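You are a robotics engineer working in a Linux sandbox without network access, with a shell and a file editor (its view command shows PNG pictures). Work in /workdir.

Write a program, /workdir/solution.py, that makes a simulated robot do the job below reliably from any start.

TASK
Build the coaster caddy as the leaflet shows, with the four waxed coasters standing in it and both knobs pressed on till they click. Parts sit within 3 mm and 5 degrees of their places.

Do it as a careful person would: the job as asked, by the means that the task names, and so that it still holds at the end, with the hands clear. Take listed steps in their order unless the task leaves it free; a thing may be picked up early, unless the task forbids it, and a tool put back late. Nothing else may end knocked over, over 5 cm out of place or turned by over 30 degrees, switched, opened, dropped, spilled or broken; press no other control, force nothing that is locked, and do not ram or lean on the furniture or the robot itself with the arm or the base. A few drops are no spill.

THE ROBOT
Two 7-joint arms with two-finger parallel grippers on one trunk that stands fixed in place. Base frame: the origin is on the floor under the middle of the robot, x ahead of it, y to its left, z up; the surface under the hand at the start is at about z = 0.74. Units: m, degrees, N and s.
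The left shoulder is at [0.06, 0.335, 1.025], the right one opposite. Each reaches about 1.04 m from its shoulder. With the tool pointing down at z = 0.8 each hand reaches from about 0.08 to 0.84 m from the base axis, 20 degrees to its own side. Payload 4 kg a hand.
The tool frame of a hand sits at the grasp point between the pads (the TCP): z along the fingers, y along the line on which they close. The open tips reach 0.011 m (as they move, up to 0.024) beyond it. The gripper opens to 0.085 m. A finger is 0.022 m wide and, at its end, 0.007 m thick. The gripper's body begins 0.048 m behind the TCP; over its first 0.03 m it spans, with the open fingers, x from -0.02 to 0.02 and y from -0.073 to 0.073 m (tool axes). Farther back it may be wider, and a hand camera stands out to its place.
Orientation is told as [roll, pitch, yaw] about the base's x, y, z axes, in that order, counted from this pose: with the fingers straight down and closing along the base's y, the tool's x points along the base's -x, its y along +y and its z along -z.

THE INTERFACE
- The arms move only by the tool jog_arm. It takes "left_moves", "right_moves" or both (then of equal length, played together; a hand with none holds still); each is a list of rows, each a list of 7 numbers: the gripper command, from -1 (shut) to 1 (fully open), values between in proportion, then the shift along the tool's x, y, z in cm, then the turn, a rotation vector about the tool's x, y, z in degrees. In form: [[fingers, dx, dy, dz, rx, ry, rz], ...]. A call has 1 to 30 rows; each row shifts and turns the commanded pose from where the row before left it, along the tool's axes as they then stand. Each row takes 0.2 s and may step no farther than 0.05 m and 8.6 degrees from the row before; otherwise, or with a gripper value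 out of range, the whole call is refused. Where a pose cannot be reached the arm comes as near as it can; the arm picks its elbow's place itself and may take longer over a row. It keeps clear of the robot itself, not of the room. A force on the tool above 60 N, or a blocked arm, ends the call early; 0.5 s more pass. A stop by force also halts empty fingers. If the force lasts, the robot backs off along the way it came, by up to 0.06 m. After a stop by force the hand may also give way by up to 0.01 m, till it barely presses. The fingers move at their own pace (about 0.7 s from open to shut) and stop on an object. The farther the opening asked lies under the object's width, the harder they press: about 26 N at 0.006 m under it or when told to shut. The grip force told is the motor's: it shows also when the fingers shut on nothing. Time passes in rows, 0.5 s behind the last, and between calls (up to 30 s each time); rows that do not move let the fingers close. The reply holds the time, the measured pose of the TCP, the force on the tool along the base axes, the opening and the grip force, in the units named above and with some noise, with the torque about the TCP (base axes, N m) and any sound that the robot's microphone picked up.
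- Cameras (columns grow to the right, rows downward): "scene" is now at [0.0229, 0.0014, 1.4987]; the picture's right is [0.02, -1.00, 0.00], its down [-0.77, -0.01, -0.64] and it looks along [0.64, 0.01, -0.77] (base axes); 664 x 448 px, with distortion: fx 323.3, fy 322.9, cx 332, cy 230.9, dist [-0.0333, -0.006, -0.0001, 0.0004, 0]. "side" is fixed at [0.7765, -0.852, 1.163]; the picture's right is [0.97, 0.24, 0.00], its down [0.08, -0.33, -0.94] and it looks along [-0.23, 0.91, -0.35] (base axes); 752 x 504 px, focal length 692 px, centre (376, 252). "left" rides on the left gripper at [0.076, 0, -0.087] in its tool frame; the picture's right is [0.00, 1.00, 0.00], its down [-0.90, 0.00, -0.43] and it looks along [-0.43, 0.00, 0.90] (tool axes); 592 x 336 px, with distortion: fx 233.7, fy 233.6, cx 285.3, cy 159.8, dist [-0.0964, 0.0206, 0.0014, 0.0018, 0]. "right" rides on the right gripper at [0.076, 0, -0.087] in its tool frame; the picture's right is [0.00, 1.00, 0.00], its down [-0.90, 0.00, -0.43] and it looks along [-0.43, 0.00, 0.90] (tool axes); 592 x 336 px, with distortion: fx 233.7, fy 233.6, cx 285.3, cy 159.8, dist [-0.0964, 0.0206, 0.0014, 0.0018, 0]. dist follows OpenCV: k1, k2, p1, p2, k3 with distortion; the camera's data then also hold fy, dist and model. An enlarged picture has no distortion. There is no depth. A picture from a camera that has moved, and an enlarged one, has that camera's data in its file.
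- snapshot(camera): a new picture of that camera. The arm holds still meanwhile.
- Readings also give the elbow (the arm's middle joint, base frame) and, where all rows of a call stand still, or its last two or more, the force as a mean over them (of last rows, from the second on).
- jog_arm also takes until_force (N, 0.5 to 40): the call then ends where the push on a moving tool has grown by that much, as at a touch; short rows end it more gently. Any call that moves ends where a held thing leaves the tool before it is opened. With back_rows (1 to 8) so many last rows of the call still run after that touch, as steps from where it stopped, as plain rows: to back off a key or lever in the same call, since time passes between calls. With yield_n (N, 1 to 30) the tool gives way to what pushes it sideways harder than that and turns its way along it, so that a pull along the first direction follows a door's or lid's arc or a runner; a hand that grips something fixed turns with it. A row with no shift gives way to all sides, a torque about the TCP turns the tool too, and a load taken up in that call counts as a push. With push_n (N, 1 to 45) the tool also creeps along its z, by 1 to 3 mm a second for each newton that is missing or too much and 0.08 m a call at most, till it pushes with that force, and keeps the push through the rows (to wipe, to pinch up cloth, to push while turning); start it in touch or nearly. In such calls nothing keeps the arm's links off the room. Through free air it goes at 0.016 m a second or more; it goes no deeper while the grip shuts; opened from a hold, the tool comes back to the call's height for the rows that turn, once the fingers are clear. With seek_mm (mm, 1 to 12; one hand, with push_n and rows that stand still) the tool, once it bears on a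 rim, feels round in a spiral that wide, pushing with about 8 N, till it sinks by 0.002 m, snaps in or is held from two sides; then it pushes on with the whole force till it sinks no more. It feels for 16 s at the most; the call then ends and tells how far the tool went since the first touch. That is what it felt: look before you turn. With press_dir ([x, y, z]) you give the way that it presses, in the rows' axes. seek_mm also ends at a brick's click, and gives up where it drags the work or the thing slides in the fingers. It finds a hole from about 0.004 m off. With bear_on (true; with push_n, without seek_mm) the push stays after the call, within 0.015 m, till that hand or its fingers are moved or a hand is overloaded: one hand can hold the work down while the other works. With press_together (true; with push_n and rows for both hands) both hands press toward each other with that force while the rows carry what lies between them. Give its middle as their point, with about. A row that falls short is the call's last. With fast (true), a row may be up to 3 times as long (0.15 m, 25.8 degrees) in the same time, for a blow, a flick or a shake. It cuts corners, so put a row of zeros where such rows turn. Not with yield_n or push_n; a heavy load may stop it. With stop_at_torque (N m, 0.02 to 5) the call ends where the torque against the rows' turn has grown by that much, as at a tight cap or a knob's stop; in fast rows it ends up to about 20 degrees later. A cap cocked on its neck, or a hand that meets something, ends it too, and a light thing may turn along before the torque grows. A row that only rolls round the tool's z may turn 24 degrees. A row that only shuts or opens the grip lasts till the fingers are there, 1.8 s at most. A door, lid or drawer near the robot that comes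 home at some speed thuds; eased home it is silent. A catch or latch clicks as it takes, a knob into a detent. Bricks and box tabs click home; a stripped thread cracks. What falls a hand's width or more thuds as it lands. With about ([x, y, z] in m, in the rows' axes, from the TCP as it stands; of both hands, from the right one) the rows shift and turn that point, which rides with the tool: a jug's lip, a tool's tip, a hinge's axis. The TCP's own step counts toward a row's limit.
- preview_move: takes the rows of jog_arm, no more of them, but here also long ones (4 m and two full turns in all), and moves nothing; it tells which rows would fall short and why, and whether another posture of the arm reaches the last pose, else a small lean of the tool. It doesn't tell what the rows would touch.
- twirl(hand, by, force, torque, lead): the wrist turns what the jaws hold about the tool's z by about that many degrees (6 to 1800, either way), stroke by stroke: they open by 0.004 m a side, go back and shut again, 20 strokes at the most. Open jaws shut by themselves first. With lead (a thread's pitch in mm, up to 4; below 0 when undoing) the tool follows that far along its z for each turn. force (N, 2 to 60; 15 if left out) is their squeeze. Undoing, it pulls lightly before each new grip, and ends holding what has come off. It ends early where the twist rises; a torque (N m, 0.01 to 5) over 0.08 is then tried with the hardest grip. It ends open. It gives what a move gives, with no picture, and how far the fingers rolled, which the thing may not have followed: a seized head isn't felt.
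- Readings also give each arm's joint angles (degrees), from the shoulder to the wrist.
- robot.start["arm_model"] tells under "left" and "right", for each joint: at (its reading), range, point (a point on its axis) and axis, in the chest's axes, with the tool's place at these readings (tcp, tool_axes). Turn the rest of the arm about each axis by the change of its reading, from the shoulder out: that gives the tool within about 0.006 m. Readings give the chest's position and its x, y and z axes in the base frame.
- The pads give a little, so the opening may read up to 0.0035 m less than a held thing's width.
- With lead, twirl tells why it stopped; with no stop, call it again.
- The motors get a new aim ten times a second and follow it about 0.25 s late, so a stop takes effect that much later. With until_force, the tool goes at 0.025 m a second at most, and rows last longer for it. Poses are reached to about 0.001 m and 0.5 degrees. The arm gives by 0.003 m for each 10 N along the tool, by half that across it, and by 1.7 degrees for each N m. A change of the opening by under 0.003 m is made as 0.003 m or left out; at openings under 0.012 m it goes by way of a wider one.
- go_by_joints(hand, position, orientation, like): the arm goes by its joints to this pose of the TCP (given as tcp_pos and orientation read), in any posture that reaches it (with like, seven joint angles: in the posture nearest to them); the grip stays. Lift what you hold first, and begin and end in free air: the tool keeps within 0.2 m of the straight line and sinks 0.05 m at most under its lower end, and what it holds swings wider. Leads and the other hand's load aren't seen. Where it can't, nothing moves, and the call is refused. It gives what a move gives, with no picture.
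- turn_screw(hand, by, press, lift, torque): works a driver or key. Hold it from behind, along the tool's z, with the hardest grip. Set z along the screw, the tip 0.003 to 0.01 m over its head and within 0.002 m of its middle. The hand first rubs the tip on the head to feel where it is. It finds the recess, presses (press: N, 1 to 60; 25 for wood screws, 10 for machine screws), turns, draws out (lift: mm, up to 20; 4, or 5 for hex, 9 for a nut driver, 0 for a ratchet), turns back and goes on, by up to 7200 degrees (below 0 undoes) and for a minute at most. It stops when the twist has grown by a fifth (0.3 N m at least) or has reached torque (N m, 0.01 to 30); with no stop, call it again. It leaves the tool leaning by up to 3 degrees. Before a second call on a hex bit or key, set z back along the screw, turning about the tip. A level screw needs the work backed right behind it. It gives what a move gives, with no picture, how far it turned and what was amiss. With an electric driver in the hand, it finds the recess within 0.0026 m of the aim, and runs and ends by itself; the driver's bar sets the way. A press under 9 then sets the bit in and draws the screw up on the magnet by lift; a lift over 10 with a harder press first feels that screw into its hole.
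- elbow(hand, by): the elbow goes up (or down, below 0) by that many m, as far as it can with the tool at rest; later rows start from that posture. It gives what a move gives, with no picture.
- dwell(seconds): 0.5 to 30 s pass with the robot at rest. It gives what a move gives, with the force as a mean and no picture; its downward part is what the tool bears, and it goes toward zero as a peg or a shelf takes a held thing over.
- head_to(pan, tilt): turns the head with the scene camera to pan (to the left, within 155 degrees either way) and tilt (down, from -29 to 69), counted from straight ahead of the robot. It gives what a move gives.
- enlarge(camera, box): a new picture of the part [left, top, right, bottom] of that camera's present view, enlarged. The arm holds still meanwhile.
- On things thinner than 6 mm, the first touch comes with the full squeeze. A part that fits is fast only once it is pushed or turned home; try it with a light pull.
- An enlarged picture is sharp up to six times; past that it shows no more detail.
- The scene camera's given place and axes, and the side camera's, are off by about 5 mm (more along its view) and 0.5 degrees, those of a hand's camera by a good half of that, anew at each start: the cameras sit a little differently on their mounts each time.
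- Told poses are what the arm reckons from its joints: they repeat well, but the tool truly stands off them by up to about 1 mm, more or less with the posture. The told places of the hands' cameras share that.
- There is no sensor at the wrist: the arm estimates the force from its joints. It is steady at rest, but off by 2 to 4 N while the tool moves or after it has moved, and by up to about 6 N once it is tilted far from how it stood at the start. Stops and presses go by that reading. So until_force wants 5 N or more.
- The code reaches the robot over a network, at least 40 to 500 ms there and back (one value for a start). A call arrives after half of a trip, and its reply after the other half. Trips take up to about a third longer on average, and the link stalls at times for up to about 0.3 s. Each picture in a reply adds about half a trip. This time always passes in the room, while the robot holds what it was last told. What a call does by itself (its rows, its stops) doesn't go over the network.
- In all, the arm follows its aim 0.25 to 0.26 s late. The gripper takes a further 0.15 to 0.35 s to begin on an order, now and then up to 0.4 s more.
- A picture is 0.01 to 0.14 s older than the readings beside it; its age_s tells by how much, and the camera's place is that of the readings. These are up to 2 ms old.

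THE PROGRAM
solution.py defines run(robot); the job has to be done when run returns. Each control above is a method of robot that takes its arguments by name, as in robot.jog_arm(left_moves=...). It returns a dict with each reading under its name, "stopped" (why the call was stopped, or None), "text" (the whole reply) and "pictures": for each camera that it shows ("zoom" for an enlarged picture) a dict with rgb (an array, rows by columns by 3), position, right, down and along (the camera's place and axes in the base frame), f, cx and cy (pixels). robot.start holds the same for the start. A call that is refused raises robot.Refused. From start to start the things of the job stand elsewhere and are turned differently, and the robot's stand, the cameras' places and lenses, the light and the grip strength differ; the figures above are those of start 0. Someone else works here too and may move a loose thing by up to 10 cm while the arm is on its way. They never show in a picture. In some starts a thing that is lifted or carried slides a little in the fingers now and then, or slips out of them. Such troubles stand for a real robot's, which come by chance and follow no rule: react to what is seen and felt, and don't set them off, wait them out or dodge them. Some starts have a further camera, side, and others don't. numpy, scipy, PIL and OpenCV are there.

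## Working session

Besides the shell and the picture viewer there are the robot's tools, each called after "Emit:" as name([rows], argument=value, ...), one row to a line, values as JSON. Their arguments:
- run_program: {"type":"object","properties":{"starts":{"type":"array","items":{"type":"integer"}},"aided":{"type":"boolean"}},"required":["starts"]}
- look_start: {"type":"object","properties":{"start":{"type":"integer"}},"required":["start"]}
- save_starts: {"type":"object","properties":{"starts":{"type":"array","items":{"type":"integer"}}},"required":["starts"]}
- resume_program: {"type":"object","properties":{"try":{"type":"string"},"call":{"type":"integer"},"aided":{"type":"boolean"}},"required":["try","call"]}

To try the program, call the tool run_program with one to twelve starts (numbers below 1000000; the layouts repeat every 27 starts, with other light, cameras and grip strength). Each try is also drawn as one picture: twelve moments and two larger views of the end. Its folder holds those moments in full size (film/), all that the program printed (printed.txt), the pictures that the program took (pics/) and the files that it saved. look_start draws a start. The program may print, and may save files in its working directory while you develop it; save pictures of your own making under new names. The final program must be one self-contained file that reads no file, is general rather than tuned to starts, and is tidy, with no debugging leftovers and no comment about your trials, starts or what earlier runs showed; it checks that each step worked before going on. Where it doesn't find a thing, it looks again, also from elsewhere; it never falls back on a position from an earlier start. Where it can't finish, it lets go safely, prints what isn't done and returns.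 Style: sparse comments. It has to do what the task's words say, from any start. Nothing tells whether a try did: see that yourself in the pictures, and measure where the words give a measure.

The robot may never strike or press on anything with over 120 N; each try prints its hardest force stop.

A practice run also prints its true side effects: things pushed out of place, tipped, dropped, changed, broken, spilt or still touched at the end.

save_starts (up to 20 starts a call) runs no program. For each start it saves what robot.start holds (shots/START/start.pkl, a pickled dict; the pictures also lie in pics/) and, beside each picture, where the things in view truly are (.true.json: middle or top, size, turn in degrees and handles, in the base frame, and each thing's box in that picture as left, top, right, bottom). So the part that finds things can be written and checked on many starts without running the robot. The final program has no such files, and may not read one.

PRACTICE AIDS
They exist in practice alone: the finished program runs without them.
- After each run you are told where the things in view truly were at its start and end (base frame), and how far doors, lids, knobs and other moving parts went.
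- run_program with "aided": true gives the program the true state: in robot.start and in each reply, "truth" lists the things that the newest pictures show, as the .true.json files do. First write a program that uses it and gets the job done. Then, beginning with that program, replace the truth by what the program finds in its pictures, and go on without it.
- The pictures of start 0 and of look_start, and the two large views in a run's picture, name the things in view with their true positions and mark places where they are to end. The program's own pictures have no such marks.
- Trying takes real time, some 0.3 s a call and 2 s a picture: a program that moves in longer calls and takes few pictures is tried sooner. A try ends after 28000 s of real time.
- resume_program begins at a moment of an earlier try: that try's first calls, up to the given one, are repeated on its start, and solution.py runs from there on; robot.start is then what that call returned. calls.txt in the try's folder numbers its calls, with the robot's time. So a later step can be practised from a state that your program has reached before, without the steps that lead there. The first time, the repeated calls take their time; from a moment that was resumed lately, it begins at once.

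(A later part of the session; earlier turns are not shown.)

```bash
cd /workdir && wc -l dev/p*.py dev/dbg.py && ls runs | tail -15
```

```text
  340 dev/p1_geom.py
  396 dev/p2_vision.py
  253 dev/p3_arm.py
  286 dev/p4_kit.py
  564 dev/p5_job.py
   46 dev/plan_test.py
  130 dev/dbg.py
 2015 total
024_start7
024_start8
024_start9
025_start11
025_start19
025_start2
025_start3
025_start55
025_start57
025_start58
025_start62
025_start63
025_start65
025_start66
025_start8
```

```bash
cd /workdir && cat dev/p1_geom.py dev/p2_vision.py
```

```text
"""Builds the coaster caddy: end pieces, rails, coasters, handle bar, knobs.

Parts are found by fitting their edges to pictures. Lengths are in m and angles in
degrees; only the drawings of the kit and of the hand are in mm.
"""
from dataclasses import dataclass, field, replace
from functools import cached_property, lru_cache, partial
from itertools import product

import cv2
import numpy as np
from scipy import ndimage, sparse
from scipy.spatial import ConvexHull
from scipy.spatial.transform import Rotation

MM = 1e-3
TABLE = 0.74
DOWN = np.diag([-1.0, 1.0, -1.0, 1.0])
UP = np.array([0.0, 0.0, 1.0])


class Trouble(Exception):
    """A step didn't work."""


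# ---------------------------------------------------------------- poses

def pose(p=(0, 0, 0), yaw=0.0, pitch=0.0, roll=0.0):
    T = np.eye(4)
    T[:3, :3] = Rotation.from_euler("xyz", [roll, pitch, yaw], degrees=True).as_matrix()
    T[:3, 3] = p
    return T


def twist(v):
    """The pose for a shift (m) and a rotation vector (radians)."""
    T = np.eye(4)
    T[:3, :3] = Rotation.from_rotvec(v[3:]).as_matrix()
    T[:3, 3] = v[:3]
    return T


def untwist(T):
    return np.r_[T[:3, 3], Rotation.from_matrix(T[:3, :3]).as_rotvec()]


def inverse(T):
    return np.linalg.inv(T)


def apply(T, points):
    return np.asarray(points, float) @ T[:3, :3].T + T[:3, 3]


def shifted(T, by):
    T = T.copy()
    T[:3, 3] += by
    return T


def raised(T, by):
    return shifted(T, by * UP)


def turning(a, b):
    """The least turn that takes one direction to another."""
    axis = np.cross(a, b)
    return twist(np.r_[0, 0, 0, unit(axis) * np.arctan2(norm(axis), np.dot(a, b))])


def heading(T):
    return np.degrees(np.arctan2(-T[0, 1], T[1, 1]))


def wrap(angle):
    return (angle + 180) % 360 - 180


def norm(v):
    return np.linalg.norm(v, axis=-1)


def unit(v):
    return v / np.maximum(norm(v), 1e-12)[..., None]


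def gap(A, B):
    """Distance and angle between two poses."""
    v = untwist(inverse(A) @ B)
    return norm(v[:3]), np.degrees(norm(v[3:]))


# ---------------------------------------------------------------- shapes

EDGE = np.dtype([("at", float, 3), ("along", float, 3), ("n1", float, 3), ("n2", float, 3),
                 ("bevel", float), ("smooth", bool), ("share", float)])


class Solid:
    """A convex body: its planes, and points along its edges."""

    def __init__(self, planes, wire):
        self.planes, self.wire = planes, wire
        self.centre = (wire.min(0) + wire.max(0)) / 2
        self.radius = norm(wire - self.centre).max()

    @classmethod
    def around(cls, corners):
        points = np.asarray(corners, float) * MM
        hull = ConvexHull(points)
        wire = [points[hull.vertices]]
        for a, b, _, _ in hull_edges(hull):
            wire.append(np.linspace(a, b, int(norm(b - a) / 0.006) + 2)[1:-1])
        return cls(np.unique(hull.equations.round(7), axis=0), np.vstack(wire))

    def moved(self, T):
        normals = self.planes[:, :3] @ T[:3, :3].T
        return Solid(np.c_[normals, self.planes[:, 3] - normals @ T[:3, 3]], apply(T, self.wire))

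    def distance(self, points):
        return (points @ self.planes[:, :3].T + self.planes[:, 3]).max(1)

    def hides(self, points, eye):
        near = points @ self.planes[:, :3].T + self.planes[:, 3]
        far = self.planes[:, :3] @ eye + self.planes[:, 3]
        with np.errstate(divide="ignore", invalid="ignore"):
            cross = near / (near - far)
        enter = np.where(near > 0, np.where(far < 0, cross, 2.0), 0.0).max(1)
        leave = np.where((near <= 0) & (far > 0), cross, 1.0).min(1)
        return enter < leave


def hull_edges(hull):
    for i, face in enumerate(hull.simplices):
        for k, j in enumerate(hull.neighbors[i]):
            n1, n2 = hull.equations[i, :3], hull.equations[j, :3]
            if j > i and n1 @ n2 < 0.99999:
                a, b = hull.points[np.delete(face, k)]
                yield a, b, n1, n2


def edge(a, b, n1, n2, bevel=0.0, smooth=False):
    length = norm(b - a)
    count = max(1, int(length / 0.004))
    marks = np.zeros(count, EDGE)
    marks["at"] = a + np.outer((np.arange(count) + 0.5) / count, b - a)
    marks["along"], marks["n1"], marks["n2"] = (b - a) / length, n1, n2
    marks["bevel"], marks["smooth"] = bevel * MM, smooth
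    marks["share"] = min(1.0, length / 0.004) / np.sqrt(count)
    return marks


class Shape:
    """Solids, which hide and obstruct, and marks along the edges that show in pictures."""

    def __init__(self, solids=(), marks=()):
        self.solids = list(solids)
        self.marks = np.concatenate([np.zeros(0, EDGE), *marks])

    def __add__(self, other):
        return Shape(self.solids + other.solids, [self.marks, other.marks])

    def moved(self, T):
        marks = self.marks.copy()
        marks["at"] = apply(T, marks["at"])
        for name in ("along", "n1", "n2"):
            marks[name] = marks[name] @ T[:3, :3].T
        return Shape([s.moved(T) for s in self.solids], [marks])

    def points(self):
        return np.vstack([s.wire for s in self.solids])

    def distance(self, points):
        return np.min([s.distance(points) for s in self.solids], 0)

    def middle(self):
        return (self.points().min(0) + self.points().max(0)) / 2

    def reach(self):
        return norm(self.points() - self.middle()).max()

    def apart(self, A, B):
        """The farthest that one of its points moves between two poses."""
        return norm(apply(A, self.points()) - apply(B, self.points())).max()


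def lift_outline(outline, level, axis):
    return np.insert(np.asarray(outline, float), axis, level, axis=1)


def slab(outline, lo, hi, axis=2):
    corners = np.vstack([lift_outline(outline, lo, axis), lift_outline(outline, hi, axis)])
    return Shape([Solid.around(corners)])


def rims(outline, lo, hi, axis=2, bevel=0.6, hole=False):
    """The edges of an anticlockwise outline drawn out from lo to hi, or the mouth of a hole."""
    flat = np.asarray(outline, float)
    run = unit(np.roll(flat, -1, 0) - flat)
    out = lift_outline(run[:, ::-1] * [1, -1], 0, axis) * (-1 if hole else 1)
    low, high = (lift_outline(flat, level, axis) * MM for level in (lo, hi))
    cap, marks = np.eye(3)[axis], []
    for i in range(len(flat)):
        marks.append(edge(high[i], high[(i + 1) % len(flat)], cap, out[i], bevel))
        if hole:
            continue
        marks.append(edge(low[i], low[(i + 1) % len(flat)], -cap, out[i], bevel))
        if run[i - 1, 0] * run[i, 1] > run[i - 1, 1] * run[i, 0]:
            marks.append(edge(low[i], high[i], out[i - 1], out[i], smooth=out[i - 1] @ out[i] > 0.8))
    return Shape(marks=marks)


def prism(outline, lo, hi, axis=2, bevel=0.6):
    return slab(outline, lo, hi, axis) + rims(outline, lo, hi, axis, bevel)


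def rectangle(x0, x1, y0, y1):
    return [(x0, y0), (x1, y0), (x1, y1), (x0, y1)]


def circle(radius, x=0.0, sides=16):
    turn = np.arange(sides) * 2 * np.pi / sides
    return np.c_[x + radius * np.cos(turn), radius * np.sin(turn)]


def rounded(half_x, half_y, radius):
    return [(sx * (half_x - radius) + radius * np.cos(a), sy * (half_y - radius) + radius * np.sin(a))
            for k, (sx, sy) in enumerate([(1, 1), (-1, 1), (-1, -1), (1, -1)])
            for a in np.radians(90 * k + np.array([0, 30, 60, 90]))]


def mirrored(half):
    return half + [(-x, z) for x, z in reversed(half)]


def lathe(profile):
    corners = np.vstack([lift_outline(circle(r), z, 2) for r, z in profile])
    marks = [edge(*e, smooth=True) for e in hull_edges(ConvexHull(corners * MM))]
    return Shape([Solid.around(corners)], marks)


def column(place, radius, top):
    return slab(circle(radius / MM), 0, top / MM).moved(pose((*place[:2], 0)))


def total(shapes):
    return sum(shapes, Shape())


def clearance(one, other, limit=0.03):
    """The least distance between two shapes, told only up to the limit."""
    if not one.solids or not other.solids:
        return limit
    centres = [np.array([s.centre for s in shape.solids]) for shape in (one, other)]
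    radii = [np.array([s.radius for s in shape.solids]) for shape in (one, other)]
    bound = norm(centres[0][:, None] - centres[1]) - radii[0][:, None] - radii[1]
    for i, j in zip(*np.nonzero(bound < limit)):
        a, b = one.solids[i], other.solids[j]
        if b.distance(a.centre[None])[0] - a.radius < limit:
            limit = min(limit, a.distance(b.wire).min(), b.distance(a.wire).min())
    return limit


# ---------------------------------------------------------------- the kit
# Each part has x along its length, y through its gripped width and z up.

def draw_base():
    pockets = [rectangle(x - 8, x + 8, -48.1, 48.1) for x in (-39, -13, 13, 39)]
    pockets += [rectangle(x - 6.4, x + 6.4, -25.4, 25.4) for x in (-66, 66)]
    return prism(rounded(86, 68, 5), -20, 0) + total(rims(p, 0, 0, bevel=1.1, hole=True) for p in pockets)


def draw_end():
    side = [(25, -13.5), (25, 0), (67, 0), (67, 36), (60.5, 36), (60.5, 24), (49.5, 24), (49.5, 36),
            (43.5, 42), (15, 112), (15, 132)]
    pieces = [rectangle(-25, 25, -13.5, 0), rectangle(-67, 67, 0, 24), rectangle(60.5, 67, 24, 36),
              rectangle(-67, -60.5, 24, 36), mirrored(side[6:9]), mirrored(side[8:10]), mirrored(side[9:])]
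    peg = lathe([(4.5, 132), (4.5, 153), (3.5, 154)])
    return total(slab(p, -6, 6, 1) for p in pieces) + rims(mirrored(side), -6, 6, 1) + peg


def draw_rail():
    side = [(59.5, 0), (59.5, 8), (72.5, 8), (72.5, 0), (84, 0), (84, 22)]
    return slab(rectangle(-84, 84, 0, 22), -5, 5, 1) + rims(mirrored(side), -5, 5, 1)


def draw_coaster():
    wood = prism(rectangle(-47.5, 47.5, 0, 95), -7.5, 4.5, 1, 0.8)
    cork = prism(rectangle(-46.5, 46.5, 1, 94), 4.5, 7.5, 1, 0.0)
    shape = wood + cork
    return Shape(shape.solids, [shape.marks[abs(shape.marks["at"][:, 1] - 0.0045) > 1e-6]])


def draw_bar():
    holes = [rims(circle(5, x, 12), 12, 12, bevel=0.8, hole=True) for x in (-66, 66)]
    return prism(rounded(82, 13, 8), 0, 12) + total(holes)


SHAPES = {"base": draw_base(), "end piece": draw_end(), "rail": draw_rail(), "coaster": draw_coaster(),
          "handle bar": draw_bar(), "knob": lathe([(10, 0), (10, 16), (8, 20), (4, 22)]),
          "rack": prism(rounded(57, 89, 5), -20, 0), "stand": prism(rounded(57, 51, 5), -20, 0),
          "leaflet": prism([(0, 0), (193, 0), (134, 265)], -210, 210, 0, 0.0)}


@lru_cache(maxsize=None)
def draw_hand(opening):
    """The gripper, its camera and the wrist in the tool frame, at an opening in whole mm."""
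    y = opening / 2
    z = np.sqrt(57 ** 2 - (y - 6.3) ** 2) - 57
    pivot = np.array([57 + opening * 0.12, -66 - opening * 0.2])
    outlines = [(11, rectangle(y, y + 6.5, z - 13.5, z + 24)),
                (7.5, [(y, z - 20), (y + 13, z - 20), (y + 13, z + 12), (y + 11, z + 17.5), (y, z + 17.5)]),
                (13.5, [(y + 1, z - 17), (y + 15, z - 16), (y + 31, z - 22), (y + 28, z - 33), (y + 1, z - 30)]),
                (19.5, [(y + 1, z - 24), (y + 13, z - 24), (19, -84), (7, -84)]),
                (17, [(y + 20, z - 30), (y + 31, z - 24), pivot + (7, 0), pivot + (0, -7), (35, -82), (33, -60)])]
    parts = [slab(np.array(o, float) * [side, 1], -half, half, 0) for side in (1, -1) for half, o in outlines]
    camera = [(65, -93), (87, -83), (98, -106), (77, -116)]
    parts += [slab(mirrored([(19, -49), (42, -80), (38, -102)]), -17, 17, 0),
              slab(circle(39, sides=8), -160, -100), slab(circle(48, sides=8), -330, -160),
              slab(rectangle(-55, -30, -14, 14), -121, -83), slab(rectangle(20, 82, -46, 46), -185, -150),
              slab(camera, -14, 14, 1), slab([(38, -120), (75, -103), (77, -112), (38, -129)], -6, 6, 1)]
    return total(parts)


def hand_shape(opening):
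    return draw_hand(int(round(opening / MM)))


def finger_shape(opening):
    return Shape(hand_shape(opening).solids[:10])


def draw_pads():
    """The edges of the fully open pads that the hand's camera sees best."""
    outline = [(-11, -26.5), (11, -26.5), (11, 8.5), (8.5, 11), (-8.5, 11), (-11, 8.5)]
    pads = total(prism(outline, lo, lo + 5.2, 1, 0.0) for lo in (43.8, -49))
    rubber = total(prism(outline, lo, lo + 1.3, 1, 0.0) for lo in (42.5, -43.8))
    x, y, z = rubber.marks["at"].T / MM
    grey, dark = pads.marks["at"][:, 0] > 10.9 * MM, (abs(y) < 42.6) & (z > -14) & (x < 8.5)
    return Shape(pads.solids + rubber.solids, [pads.marks[grey], rubber.marks[dark]])


# ---------------------------------------------------------------- pictures

BENCH = np.array([(x, y, TABLE) for x in np.arange(0.16, 1.0, 0.007) for y in np.arange(-0.66, 0.46, 0.007)])
CELL = 0.004


def camera_pose(position, right, down, along):
    T = pose(position)
    T[:3, :3] = Rotation.from_matrix(np.transpose([right, down, along])).as_matrix()
    return T


def tones_of(rgb):
    """Brightness, redness and yellowness, such that their differences don't depend on the light."""
    r, g, b = np.moveaxis(np.log(rgb), -1, 0)
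    return np.stack([g, 2 * (r - g), g - b], -1)


class Picture:
    def __init__(self, data, T=None, hand=Shape()):
        self.data, self.hand = data, hand
        self.T = camera_pose(data["position"], data["right"], data["down"], data["along"]) if T is None else T
        self.focal = np.array([data["f"], data.get("fy") or data["f"]])
        self.middle = np.array([data["cx"], data["cy"]]) - 0.5
        self.lens = np.zeros(5) if data.get("dist") is None else np.asarray(data["dist"], float)
        self.rgb = cv2.GaussianBlur(np.asarray(data["rgb"], np.float32), (0, 0), 0.7) + 8
        self.size = np.array(self.rgb.shape[1::-1])
        self.tones = tones_of(self.rgb)

    @property
    def eye(self):
        return self.T[:3, 3]

    def project(self, points):
        v = (points - self.eye) @ self.T[:3, :3]
        depth = np.maximum(v[..., 2], 1e-3)
        x, y = v[..., 0] / depth, v[..., 1] / depth
        k1, k2, p1, p2, k3 = self.lens
        r = np.minimum(x * x + y * y, 2.5)
        gain = 1 + r * (k1 + r * (k2 + r * k3))
        bent = [x * gain + 2 * p1 * x * y + p2 * (r + 2 * x * x), y * gain + p1 * (r + 2 * y * y) + 2 * p2 * x * y]
        return np.stack(bent, -1) * self.focal + self.middle

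    def onto(self, pixels, height):
        """Where the rays through these pixels meet a level plane."""
        bent = ((np.asarray(pixels, float) - self.middle) / self.focal).reshape(-1, 1, 2)
        flat = cv2.undistortPoints(bent, np.eye(3), self.lens).reshape(-1, 2)
        rays = np.c_[flat, np.ones(len(flat))] @ self.T[:3, :3].T
        return self.eye + rays * ((height - self.eye[2]) / np.minimum(rays[:, 2:], -1e-3))

    def inside(self, pixels, margin=3):
        return ((pixels >= margin) & (pixels <= self.size - 1 - margin)).all(-1)

    def pixel_size(self, point):
        return (point - self.eye) @ self.T[:3, 2] / self.focal[0]

    def hidden(self, points, screens):
        hidden = np.zeros(len(points), bool)
< truncated lines 401-446 >
...e, size))
        layers = []
        for a in np.arange(8) * np.pi / 8:
            match = (xx * np.cos(a) ** 2 + 2 * xy * np.cos(a) * np.sin(a) + yy * np.sin(a) ** 2) / energy
            layers.append(cv2.GaussianBlur(cv2.dilate((clear * match ** 4).astype(np.float32), disc), (0, 0), blur / 2))
        return np.array(layers)

    @cached_property
    def woods(self):
        """How much each pixel looks like pale wood or walnut, judged against the green bench."""
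        pixels = self.project(BENCH)
        tones = sample(self.tones, pixels[None, self.inside(pixels)])[0]
        tones = tones[tones[:, 0] > np.percentile(tones[:, 0], 30)]
        bench = np.median(tones[tones[:, 1] <= np.percentile(tones[:, 1], 15)], 0)
        red, yellow = (self.tones[..., 1] - bench[1]) / 2, self.tones[..., 2] - bench[2]
        wood = ramp(red, 0.15, 0.25) * ramp(yellow, 0.0, 0.1) * ramp(red, 0.85, 0.7)
        return {"pale": wood * ramp(red - yellow, 0.22, 0.14) * ramp(yellow, 1.1, 0.9),
                "walnut": wood * ramp(red - yellow, 0.1, 0.18) * ramp(red, 0.28, 0.38)}

    def without(self, image, shape):
        image = image.copy()
        for solid in self.hand.solids + shape.solids:
            ahead = solid.wire[self.pixel_size(solid.wire) > 2e-5]
            if len(ahead) > 2:
                cv2.fillConvexPoly(image, cv2.convexHull(self.project(ahead).clip(-3000, 3000).astype(np.int32)), 0)
        return image


def ramp(values, zero, one):
    return np.clip((values - zero) / (one - zero), 0, 1).astype(np.float32)


def sample(image, pixels):
    parts = np.array_split(pixels.astype(np.float32), len(pixels) // 30000 + 1)
    return np.concatenate([cv2.remap(image, p[..., 0], p[..., 1], cv2.INTER_LINEAR, borderMode=cv2.BORDER_REPLICATE) for p in parts])


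# ---------------------------------------------------------------- fitting

def spread(x, y, z, roll, pitch, yaw):
    """Standard deviations of a pose along its own axes, from mm and degrees."""
    return np.maximum(np.r_[np.array([x, y, z]) * MM, np.radians([roll, pitch, yaw])], 1e-6)


@dataclass
class Guess:
    """A shape at a pose that a fit may change by about its spread."""
    shape: Shape
    T: np.ndarray
    spread: np.ndarray
    change: np.ndarray = field(default_factory=lambda: np.zeros(6))
    support: float = 0.0
    match: float = 0.0
    seen: int = 0
    score: float = 0.0

    def placed(self):
        return self.shape.moved(self.T)


def measure(picture, T, placed, screens, window):
    """For each visible mark: pixels per twist of T, then its edge's offset and strength, noise, window and share."""
    marks = picture.visible(placed, screens)
    if not len(marks):
        return np.zeros((0, 11))
    at, axes = marks["at"], T[:3, :3]
    size = picture.pixel_size(at)
    width = np.maximum(window / size, 1.2)
    across, found, strength = picture.edges_near(marks, min(np.ceil(2 * np.median(width)), 40))
    best = np.arange(len(marks)), (np.sqrt(strength) * np.exp(-0.5 * (found / width[:, None]) ** 2)).argmax(1)
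    here = picture.project(at)
    slopes = np.stack([((picture.project(at + d) - here) * across).sum(1) / 1e-4 for d in np.eye(3) * 1e-4], 1)
    return np.c_[slopes @ axes, np.cross(at - T[:3, 3], slopes) @ axes, found[best], strength[best],
                 np.hypot(0.25, 0.00025 / size), width, marks["share"]]


def fit(pictures, guess, screens=Shape(), reach=0.004):
    """Moves the guess till its edges lie on the pictures' edges."""
    prior = guess.spread ** -2.0
    for window in [reach * 0.55 ** k for k in range(9) if reach * 0.55 ** k > 0.001] + [0.001, 0.0008]:
        placed = guess.placed()
        table = np.vstack([measure(picture, guess.T, placed, screens, window) for picture in pictures])
        levers, (found, strength, noise, width, share) = table[:, :6], table[:, 6:].T
        clear = strength ** 2 / (strength ** 2 + 0.03 ** 2)
        move = np.zeros(6)
        for soft in (3.0, 2.0, 1.5, 1.5):
            miss = (found - levers @ move) / (soft * np.maximum(noise, width / 3))
            weight = clear * share / noise ** 2 / (1 + miss ** 2) ** 2
            move = np.linalg.solve(levers.T @ (levers * weight[:, None]) + np.diag(prior),
                                   levers.T @ (weight * found) - prior * guess.change)
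        guess.T, guess.change = guess.T @ twist(move), guess.change + move
    guess.seen = len(table)
    if guess.seen:
        guess.support = np.mean((strength > 0.02) & (abs(found) < 2.5 * noise))
        guess.match = np.average(clear * np.exp(-0.25 * (found / noise) ** 2), weights=share)
    return guess


def search(picture, shape, T, span, turn, screens=Shape(), step=0.002):
    """The shift in T's own x and y, and the turn about its z, that best lay the shape on edges."""
    layers = picture.edge_map(max(1.5, step / picture.pixel_size(T[:3, 3])))
    grid = np.arange(-int(span / step), int(span / step) + 1) * step
    shifts = np.array([(x, y, 0.0) for x in grid for y in grid if np.hypot(x, y) <= span]) @ T[:3, :3].T
    angle = np.degrees(1.5 * step / max(norm(shape.marks["at"][:, :2]).max(), step))
    best = (0.0, T)
    for yaw in np.arange(-int(turn / angle), int(turn / angle) + 1) * angle:
        turned = T @ pose(yaw=yaw)
        marks = picture.visible(shape.moved(turned), screens)
        if len(marks) < 6:
            continue
        marks = marks[::1 + len(marks) // 160]
        across = picture.normals(marks)[2]
        layer = np.round(np.arctan2(across[:, 1], across[:, 0]) * 8 / np.pi).astype(int) % 8
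        pixels = picture.project(marks["at"] + shifts[:, None]).round().astype(int)
        x, y = np.clip(pixels, 0, picture.size - 1).transpose(2, 0, 1)
        scores = (layers[layer, y, x] * picture.inside(pixels)) @ marks["share"] / marks["share"].sum()
        if scores.max() > best[0]:
            best = (scores.max(), shifted(turned, shifts[scores.argmax()]))
    return best


def probes(shape, off=0.013, level=True):
    """Points inside a shape, and a level ring or a whole shell round it."""
    corners = shape.points()
    cloud = np.random.default_rng(0).uniform(corners.min(0) - 0.02, corners.max(0) + 0.02, (6000, 3))
    core = cloud[shape.distance(cloud) < -0.002][:60]
    if level:
        cloud[:, 2] = core[:, 2].mean()
    return core, cloud[abs(shape.distance(cloud) - off) < 0.003][:40]


def likeness(picture, image, points, places):
    pixels = picture.project(points + places[:, None])
    return (sample(image, pixels) * picture.inside(pixels, 0)).mean(1)


def detect(picture, shape, wood, rest, screens, body=None, turn=180):
    """The best fit of a shape that lies anywhere on the bench as rest shows, or None.

    The body is the part of the shape that is made of that wood. Its colour
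    proposes poses, and the edges judge them.
    """
    image = picture.without(picture.woods[wood], screens)
    core, ring = probes((body or shape).moved(rest))
    places = BENCH - (0, 0, TABLE)
    pixels = picture.project(places + core.mean(0))
    near = sample(cv2.dilate(image, np.ones((9, 9))), pixels[None])[0]
    places = places[(near > 0.5) & picture.inside(pixels)]
    proposals = []
    for yaw in np.arange(0, turn, 6) if len(places) else []:
        R = pose(yaw=yaw)
        scores = likeness(picture, image, apply(R, core), places) - 0.6 * likeness(picture, image, apply(R, ring), places)
        proposals += [(scores[i], pose(places[i], yaw)) for i in np.argsort(-scores)[:40] if scores[i] > 0.3]
    best, tried = None, []
    for _, P in sorted(proposals, key=lambda proposal: -proposal[0]):
        if len(tried) < 5 and all(d > 0.02 or 20 < a < turn - 20 for d, a in (gap(P, Q) for Q in tried)):
            tried.append(P)
            guess = refit(picture, shape, P @ rest, screens, 0.012, 8 if turn > 6 else 0)
            colour = likeness(picture, image, apply(guess.T @ inverse(rest), core), np.zeros((1, 3)))[0]
            guess.score = guess.support * colour
            if guess.seen > 8 and guess.score > (best.score if best else 0.4):
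                best = guess
    return best


def refit(picture, shape, T, screens, span, turn):
    """Fits a shape that lies level, within this span and turn of T."""
    upright = pose(T[:3, 3])
    guess = Guess(shape.moved(inverse(upright) @ T), upright, spread(5, 5, 0.7, 0.2, 0.2, 2 if turn else 0))
    if span:
        guess.T = search(picture, guess.shape, upright, span, turn, screens)[1]
    fit([picture], guess, screens, 0.003)
    guess.shape, guess.T = shape, pose((*guess.T[:2, 3], T[2, 3]), heading(guess.T)) @ inverse(upright) @ T
    return guess


def shown(picture, shape, screens):
    """The share of a placed shape that nothing hides."""
    core = probes(shape)[0]
    return np.mean(picture.inside(picture.project(core), 10) & ~picture.hidden(core, screens))


def wood_share(picture, shape, wood, screens):
    core = probes(shape)[0]
    core = core[picture.inside(picture.project(core)) & ~picture.hidden(core, screens)]
    return likeness(picture, picture.woods[wood], core, np.zeros((1, 3)))[0] if len(core) > 5 else 0.0


class Watch:
    """The outline of a held part's ends as it shows just after the grasp."""

    def __init__(self, picture, placed, screens):
        marks = picture.visible(placed, screens)
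        view = picture.eye - marks["at"]
        marks = marks[(marks["n1"] * view).sum(1) * (marks["n2"] * view).sum(1) < 0]
        pixels, _, across = picture.normals(marks)
        sink = ((picture.project(marks["at"] - MM * UP) - pixels) * across).sum(1)
        inward = ((picture.project(marks["at"] - MM * (marks["n1"] + marks["n2"])) - pixels) * across).sum(1)
        _, found, strength = picture.edges_near(marks, 3)
        best = np.arange(len(marks)), strength.argmax(1)
        self.ends = Shape(marks=[marks]).moved(inverse(picture.T))
        self.at, self.sink, self.inward = found[best], sink, np.sign(inward)
        self.weight = (sink * self.inward > 0.5) * abs(sink) * marks["share"] * ramp(strength[best], 0.03, 0.1)

    def slid(self, picture, allowed):
        """Whether a later picture shows that they have sunk by more than the allowed mm."""
        if self.weight.sum() < 0.3:
            return False
        marks = self.ends.moved(picture.T).marks
        across, found, strength = picture.edges_near(marks, 14)
        sunk = (found - self.at[:, None]) / np.where(self.weight > 0, self.sink, 1)[:, None]
        edge_there = (strength * ((sunk > -1.5) & (sunk < allowed))).max(1) > 0.03
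        within = picture.project(marks["at"]) + across * (self.at + allowed * self.sink + 2 * self.inward)[:, None]
        wood_there = sample(picture.woods["pale"] + picture.woods["walnut"], within[None])[0]
        return min(np.average(there, weights=self.weight) for there in (edge_there, wood_there)) < 0.25


def wood_volume(pictures, wood, corner, count, screens):
    """How surely each cell of a grid holds wood of this kind that isn't among the screens."""
    cells = corner + np.indices(count).reshape(3, -1).T * CELL
    masks = [cv2.morphologyEx(picture.woods[wood], cv2.MORPH_CLOSE, np.ones((7, 7))) for picture in pictures]
    read = lambda picture, image, points: likeness(picture, image, np.zeros((1, 3)), points)
    new = np.mean([read(p, p.without(mask, screens), cells) for p, mask in zip(pictures, masks)], 0)
    live = np.flatnonzero(new > 0.15)
    live = live[screens.distance(cells[live]) > -0.002]
    points, volume = cells[live], np.zeros(len(cells), np.float32)
    votes = [np.where(p.hidden(points, screens) | ~p.inside(p.project(points)), 0.7, read(p, mask, points))
             for p, mask in zip(pictures, masks)]
    volume[live] = np.min(votes, 0) * (0.6 + 0.4 * new[live])
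    return volume.reshape(count)


def propose(volume, corner, shape, rolls, pitches):
    """Different poses in which the shape best fills the volume."""
    middle = shape.middle()
    core, shell = (points - middle for points in probes(shape, 0.007, False))
    padded = np.pad(volume, 32)
    places = np.argwhere(ndimage.uniform_filter(volume, 2) > 0.4)
    places = places[np.random.default_rng(0).permutation(len(places))[:1500]]
    flat = np.ravel_multi_index((places + 32).T, padded.shape)
    strides = np.array(padded.strides) // padded.itemsize
    found = []
    for roll, pitch, yaw in product(rolls, pitches, range(0, 360, 10)) if len(places) else []:
        R = pose((0, 0, 0), yaw, pitch, roll)
        inner, outer = (padded.take(flat[:, None] + np.round(apply(R, points) / CELL).astype(int) @ strides).mean(1)
                        for points in (core, shell))
        best = (inner - 0.5 * outer).argmax()
        found.append((inner[best] - 0.5 * outer[best], shifted(R, corner + places[best] * CELL - apply(R, middle))))
    chosen = []
    for score, T in sorted(found, key=lambda pair: -pair[0])[:600]:
        if score > 0.15 and len(chosen) < 40 and all(a > 22 or d > 0.06 for d, a in (gap(T, Q) for Q in chosen)):
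            chosen.append(T)
    return chosen


def locate(pictures, shape, wood, spot, screens, rolls, pitches):
    """The best fit of a part that lies in any way near this spot, from pictures of several sides; or None."""
    corner = np.r_[spot[:2] - 0.2, TABLE + CELL / 2]
    volume = wood_volume(pictures, wood, corner, (100, 100, 52), screens)
    centre = pose(shape.middle())
    centred = shape.moved(inverse(centre))

    def tried(T, reach):
        guess = fit(pictures, Guess(centred, T, spread(8, 8, 8, 8, 8, 8)), screens, reach)
        core = (apply(guess.T, probes(centred)[0]) - corner) / CELL
        guess.score = guess.match * np.sqrt(ndimage.map_coordinates(volume, core.T, order=1).mean()) * (guess.seen > 15)
        return guess

    guesses = [tried(T @ centre, 0.008) for T in propose(volume, corner, shape, rolls, pitches)]
    flips = [pose(), pose(roll=180), pose(pitch=180), pose(yaw=180)]
    guesses += [tried(guess.T @ F, 0.004) for guess in sorted(guesses, key=lambda guess: -guess.score)[:4] for F in flips]
    best = max(guesses, key=lambda guess: guess.score, default=None)
    if best:
        best.shape, best.T = shape, best.T @ inverse(centre)
    return best


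def engraving(pictures, T, screens):
    """For the two faces of a coaster, how much of a pattern shows there; None for a hidden face."""
    grid = np.array([(x, 0, z) for x in range(-36, 37, 2) for z in range(12, 84, 2)]) * MM
    amounts = []
    for side in (-1, 1):
        face, best = apply(T, grid + (0, side * 0.0075, 0)), (0.25, None)
        for picture in pictures:
            pixels = picture.project(face)
            free = picture.inside(pixels) & ~picture.hidden(face, screens)
            view = free.mean() * unit(picture.eye - face.mean(0)) @ T[:3, 1] * side
            if view > best[0]:
                best = (view, np.ptp(np.percentile(sample(picture.tones, pixels[None, free])[0, :, 0], (10, 80))))
        amounts.append(best[1])
    return amounts
```

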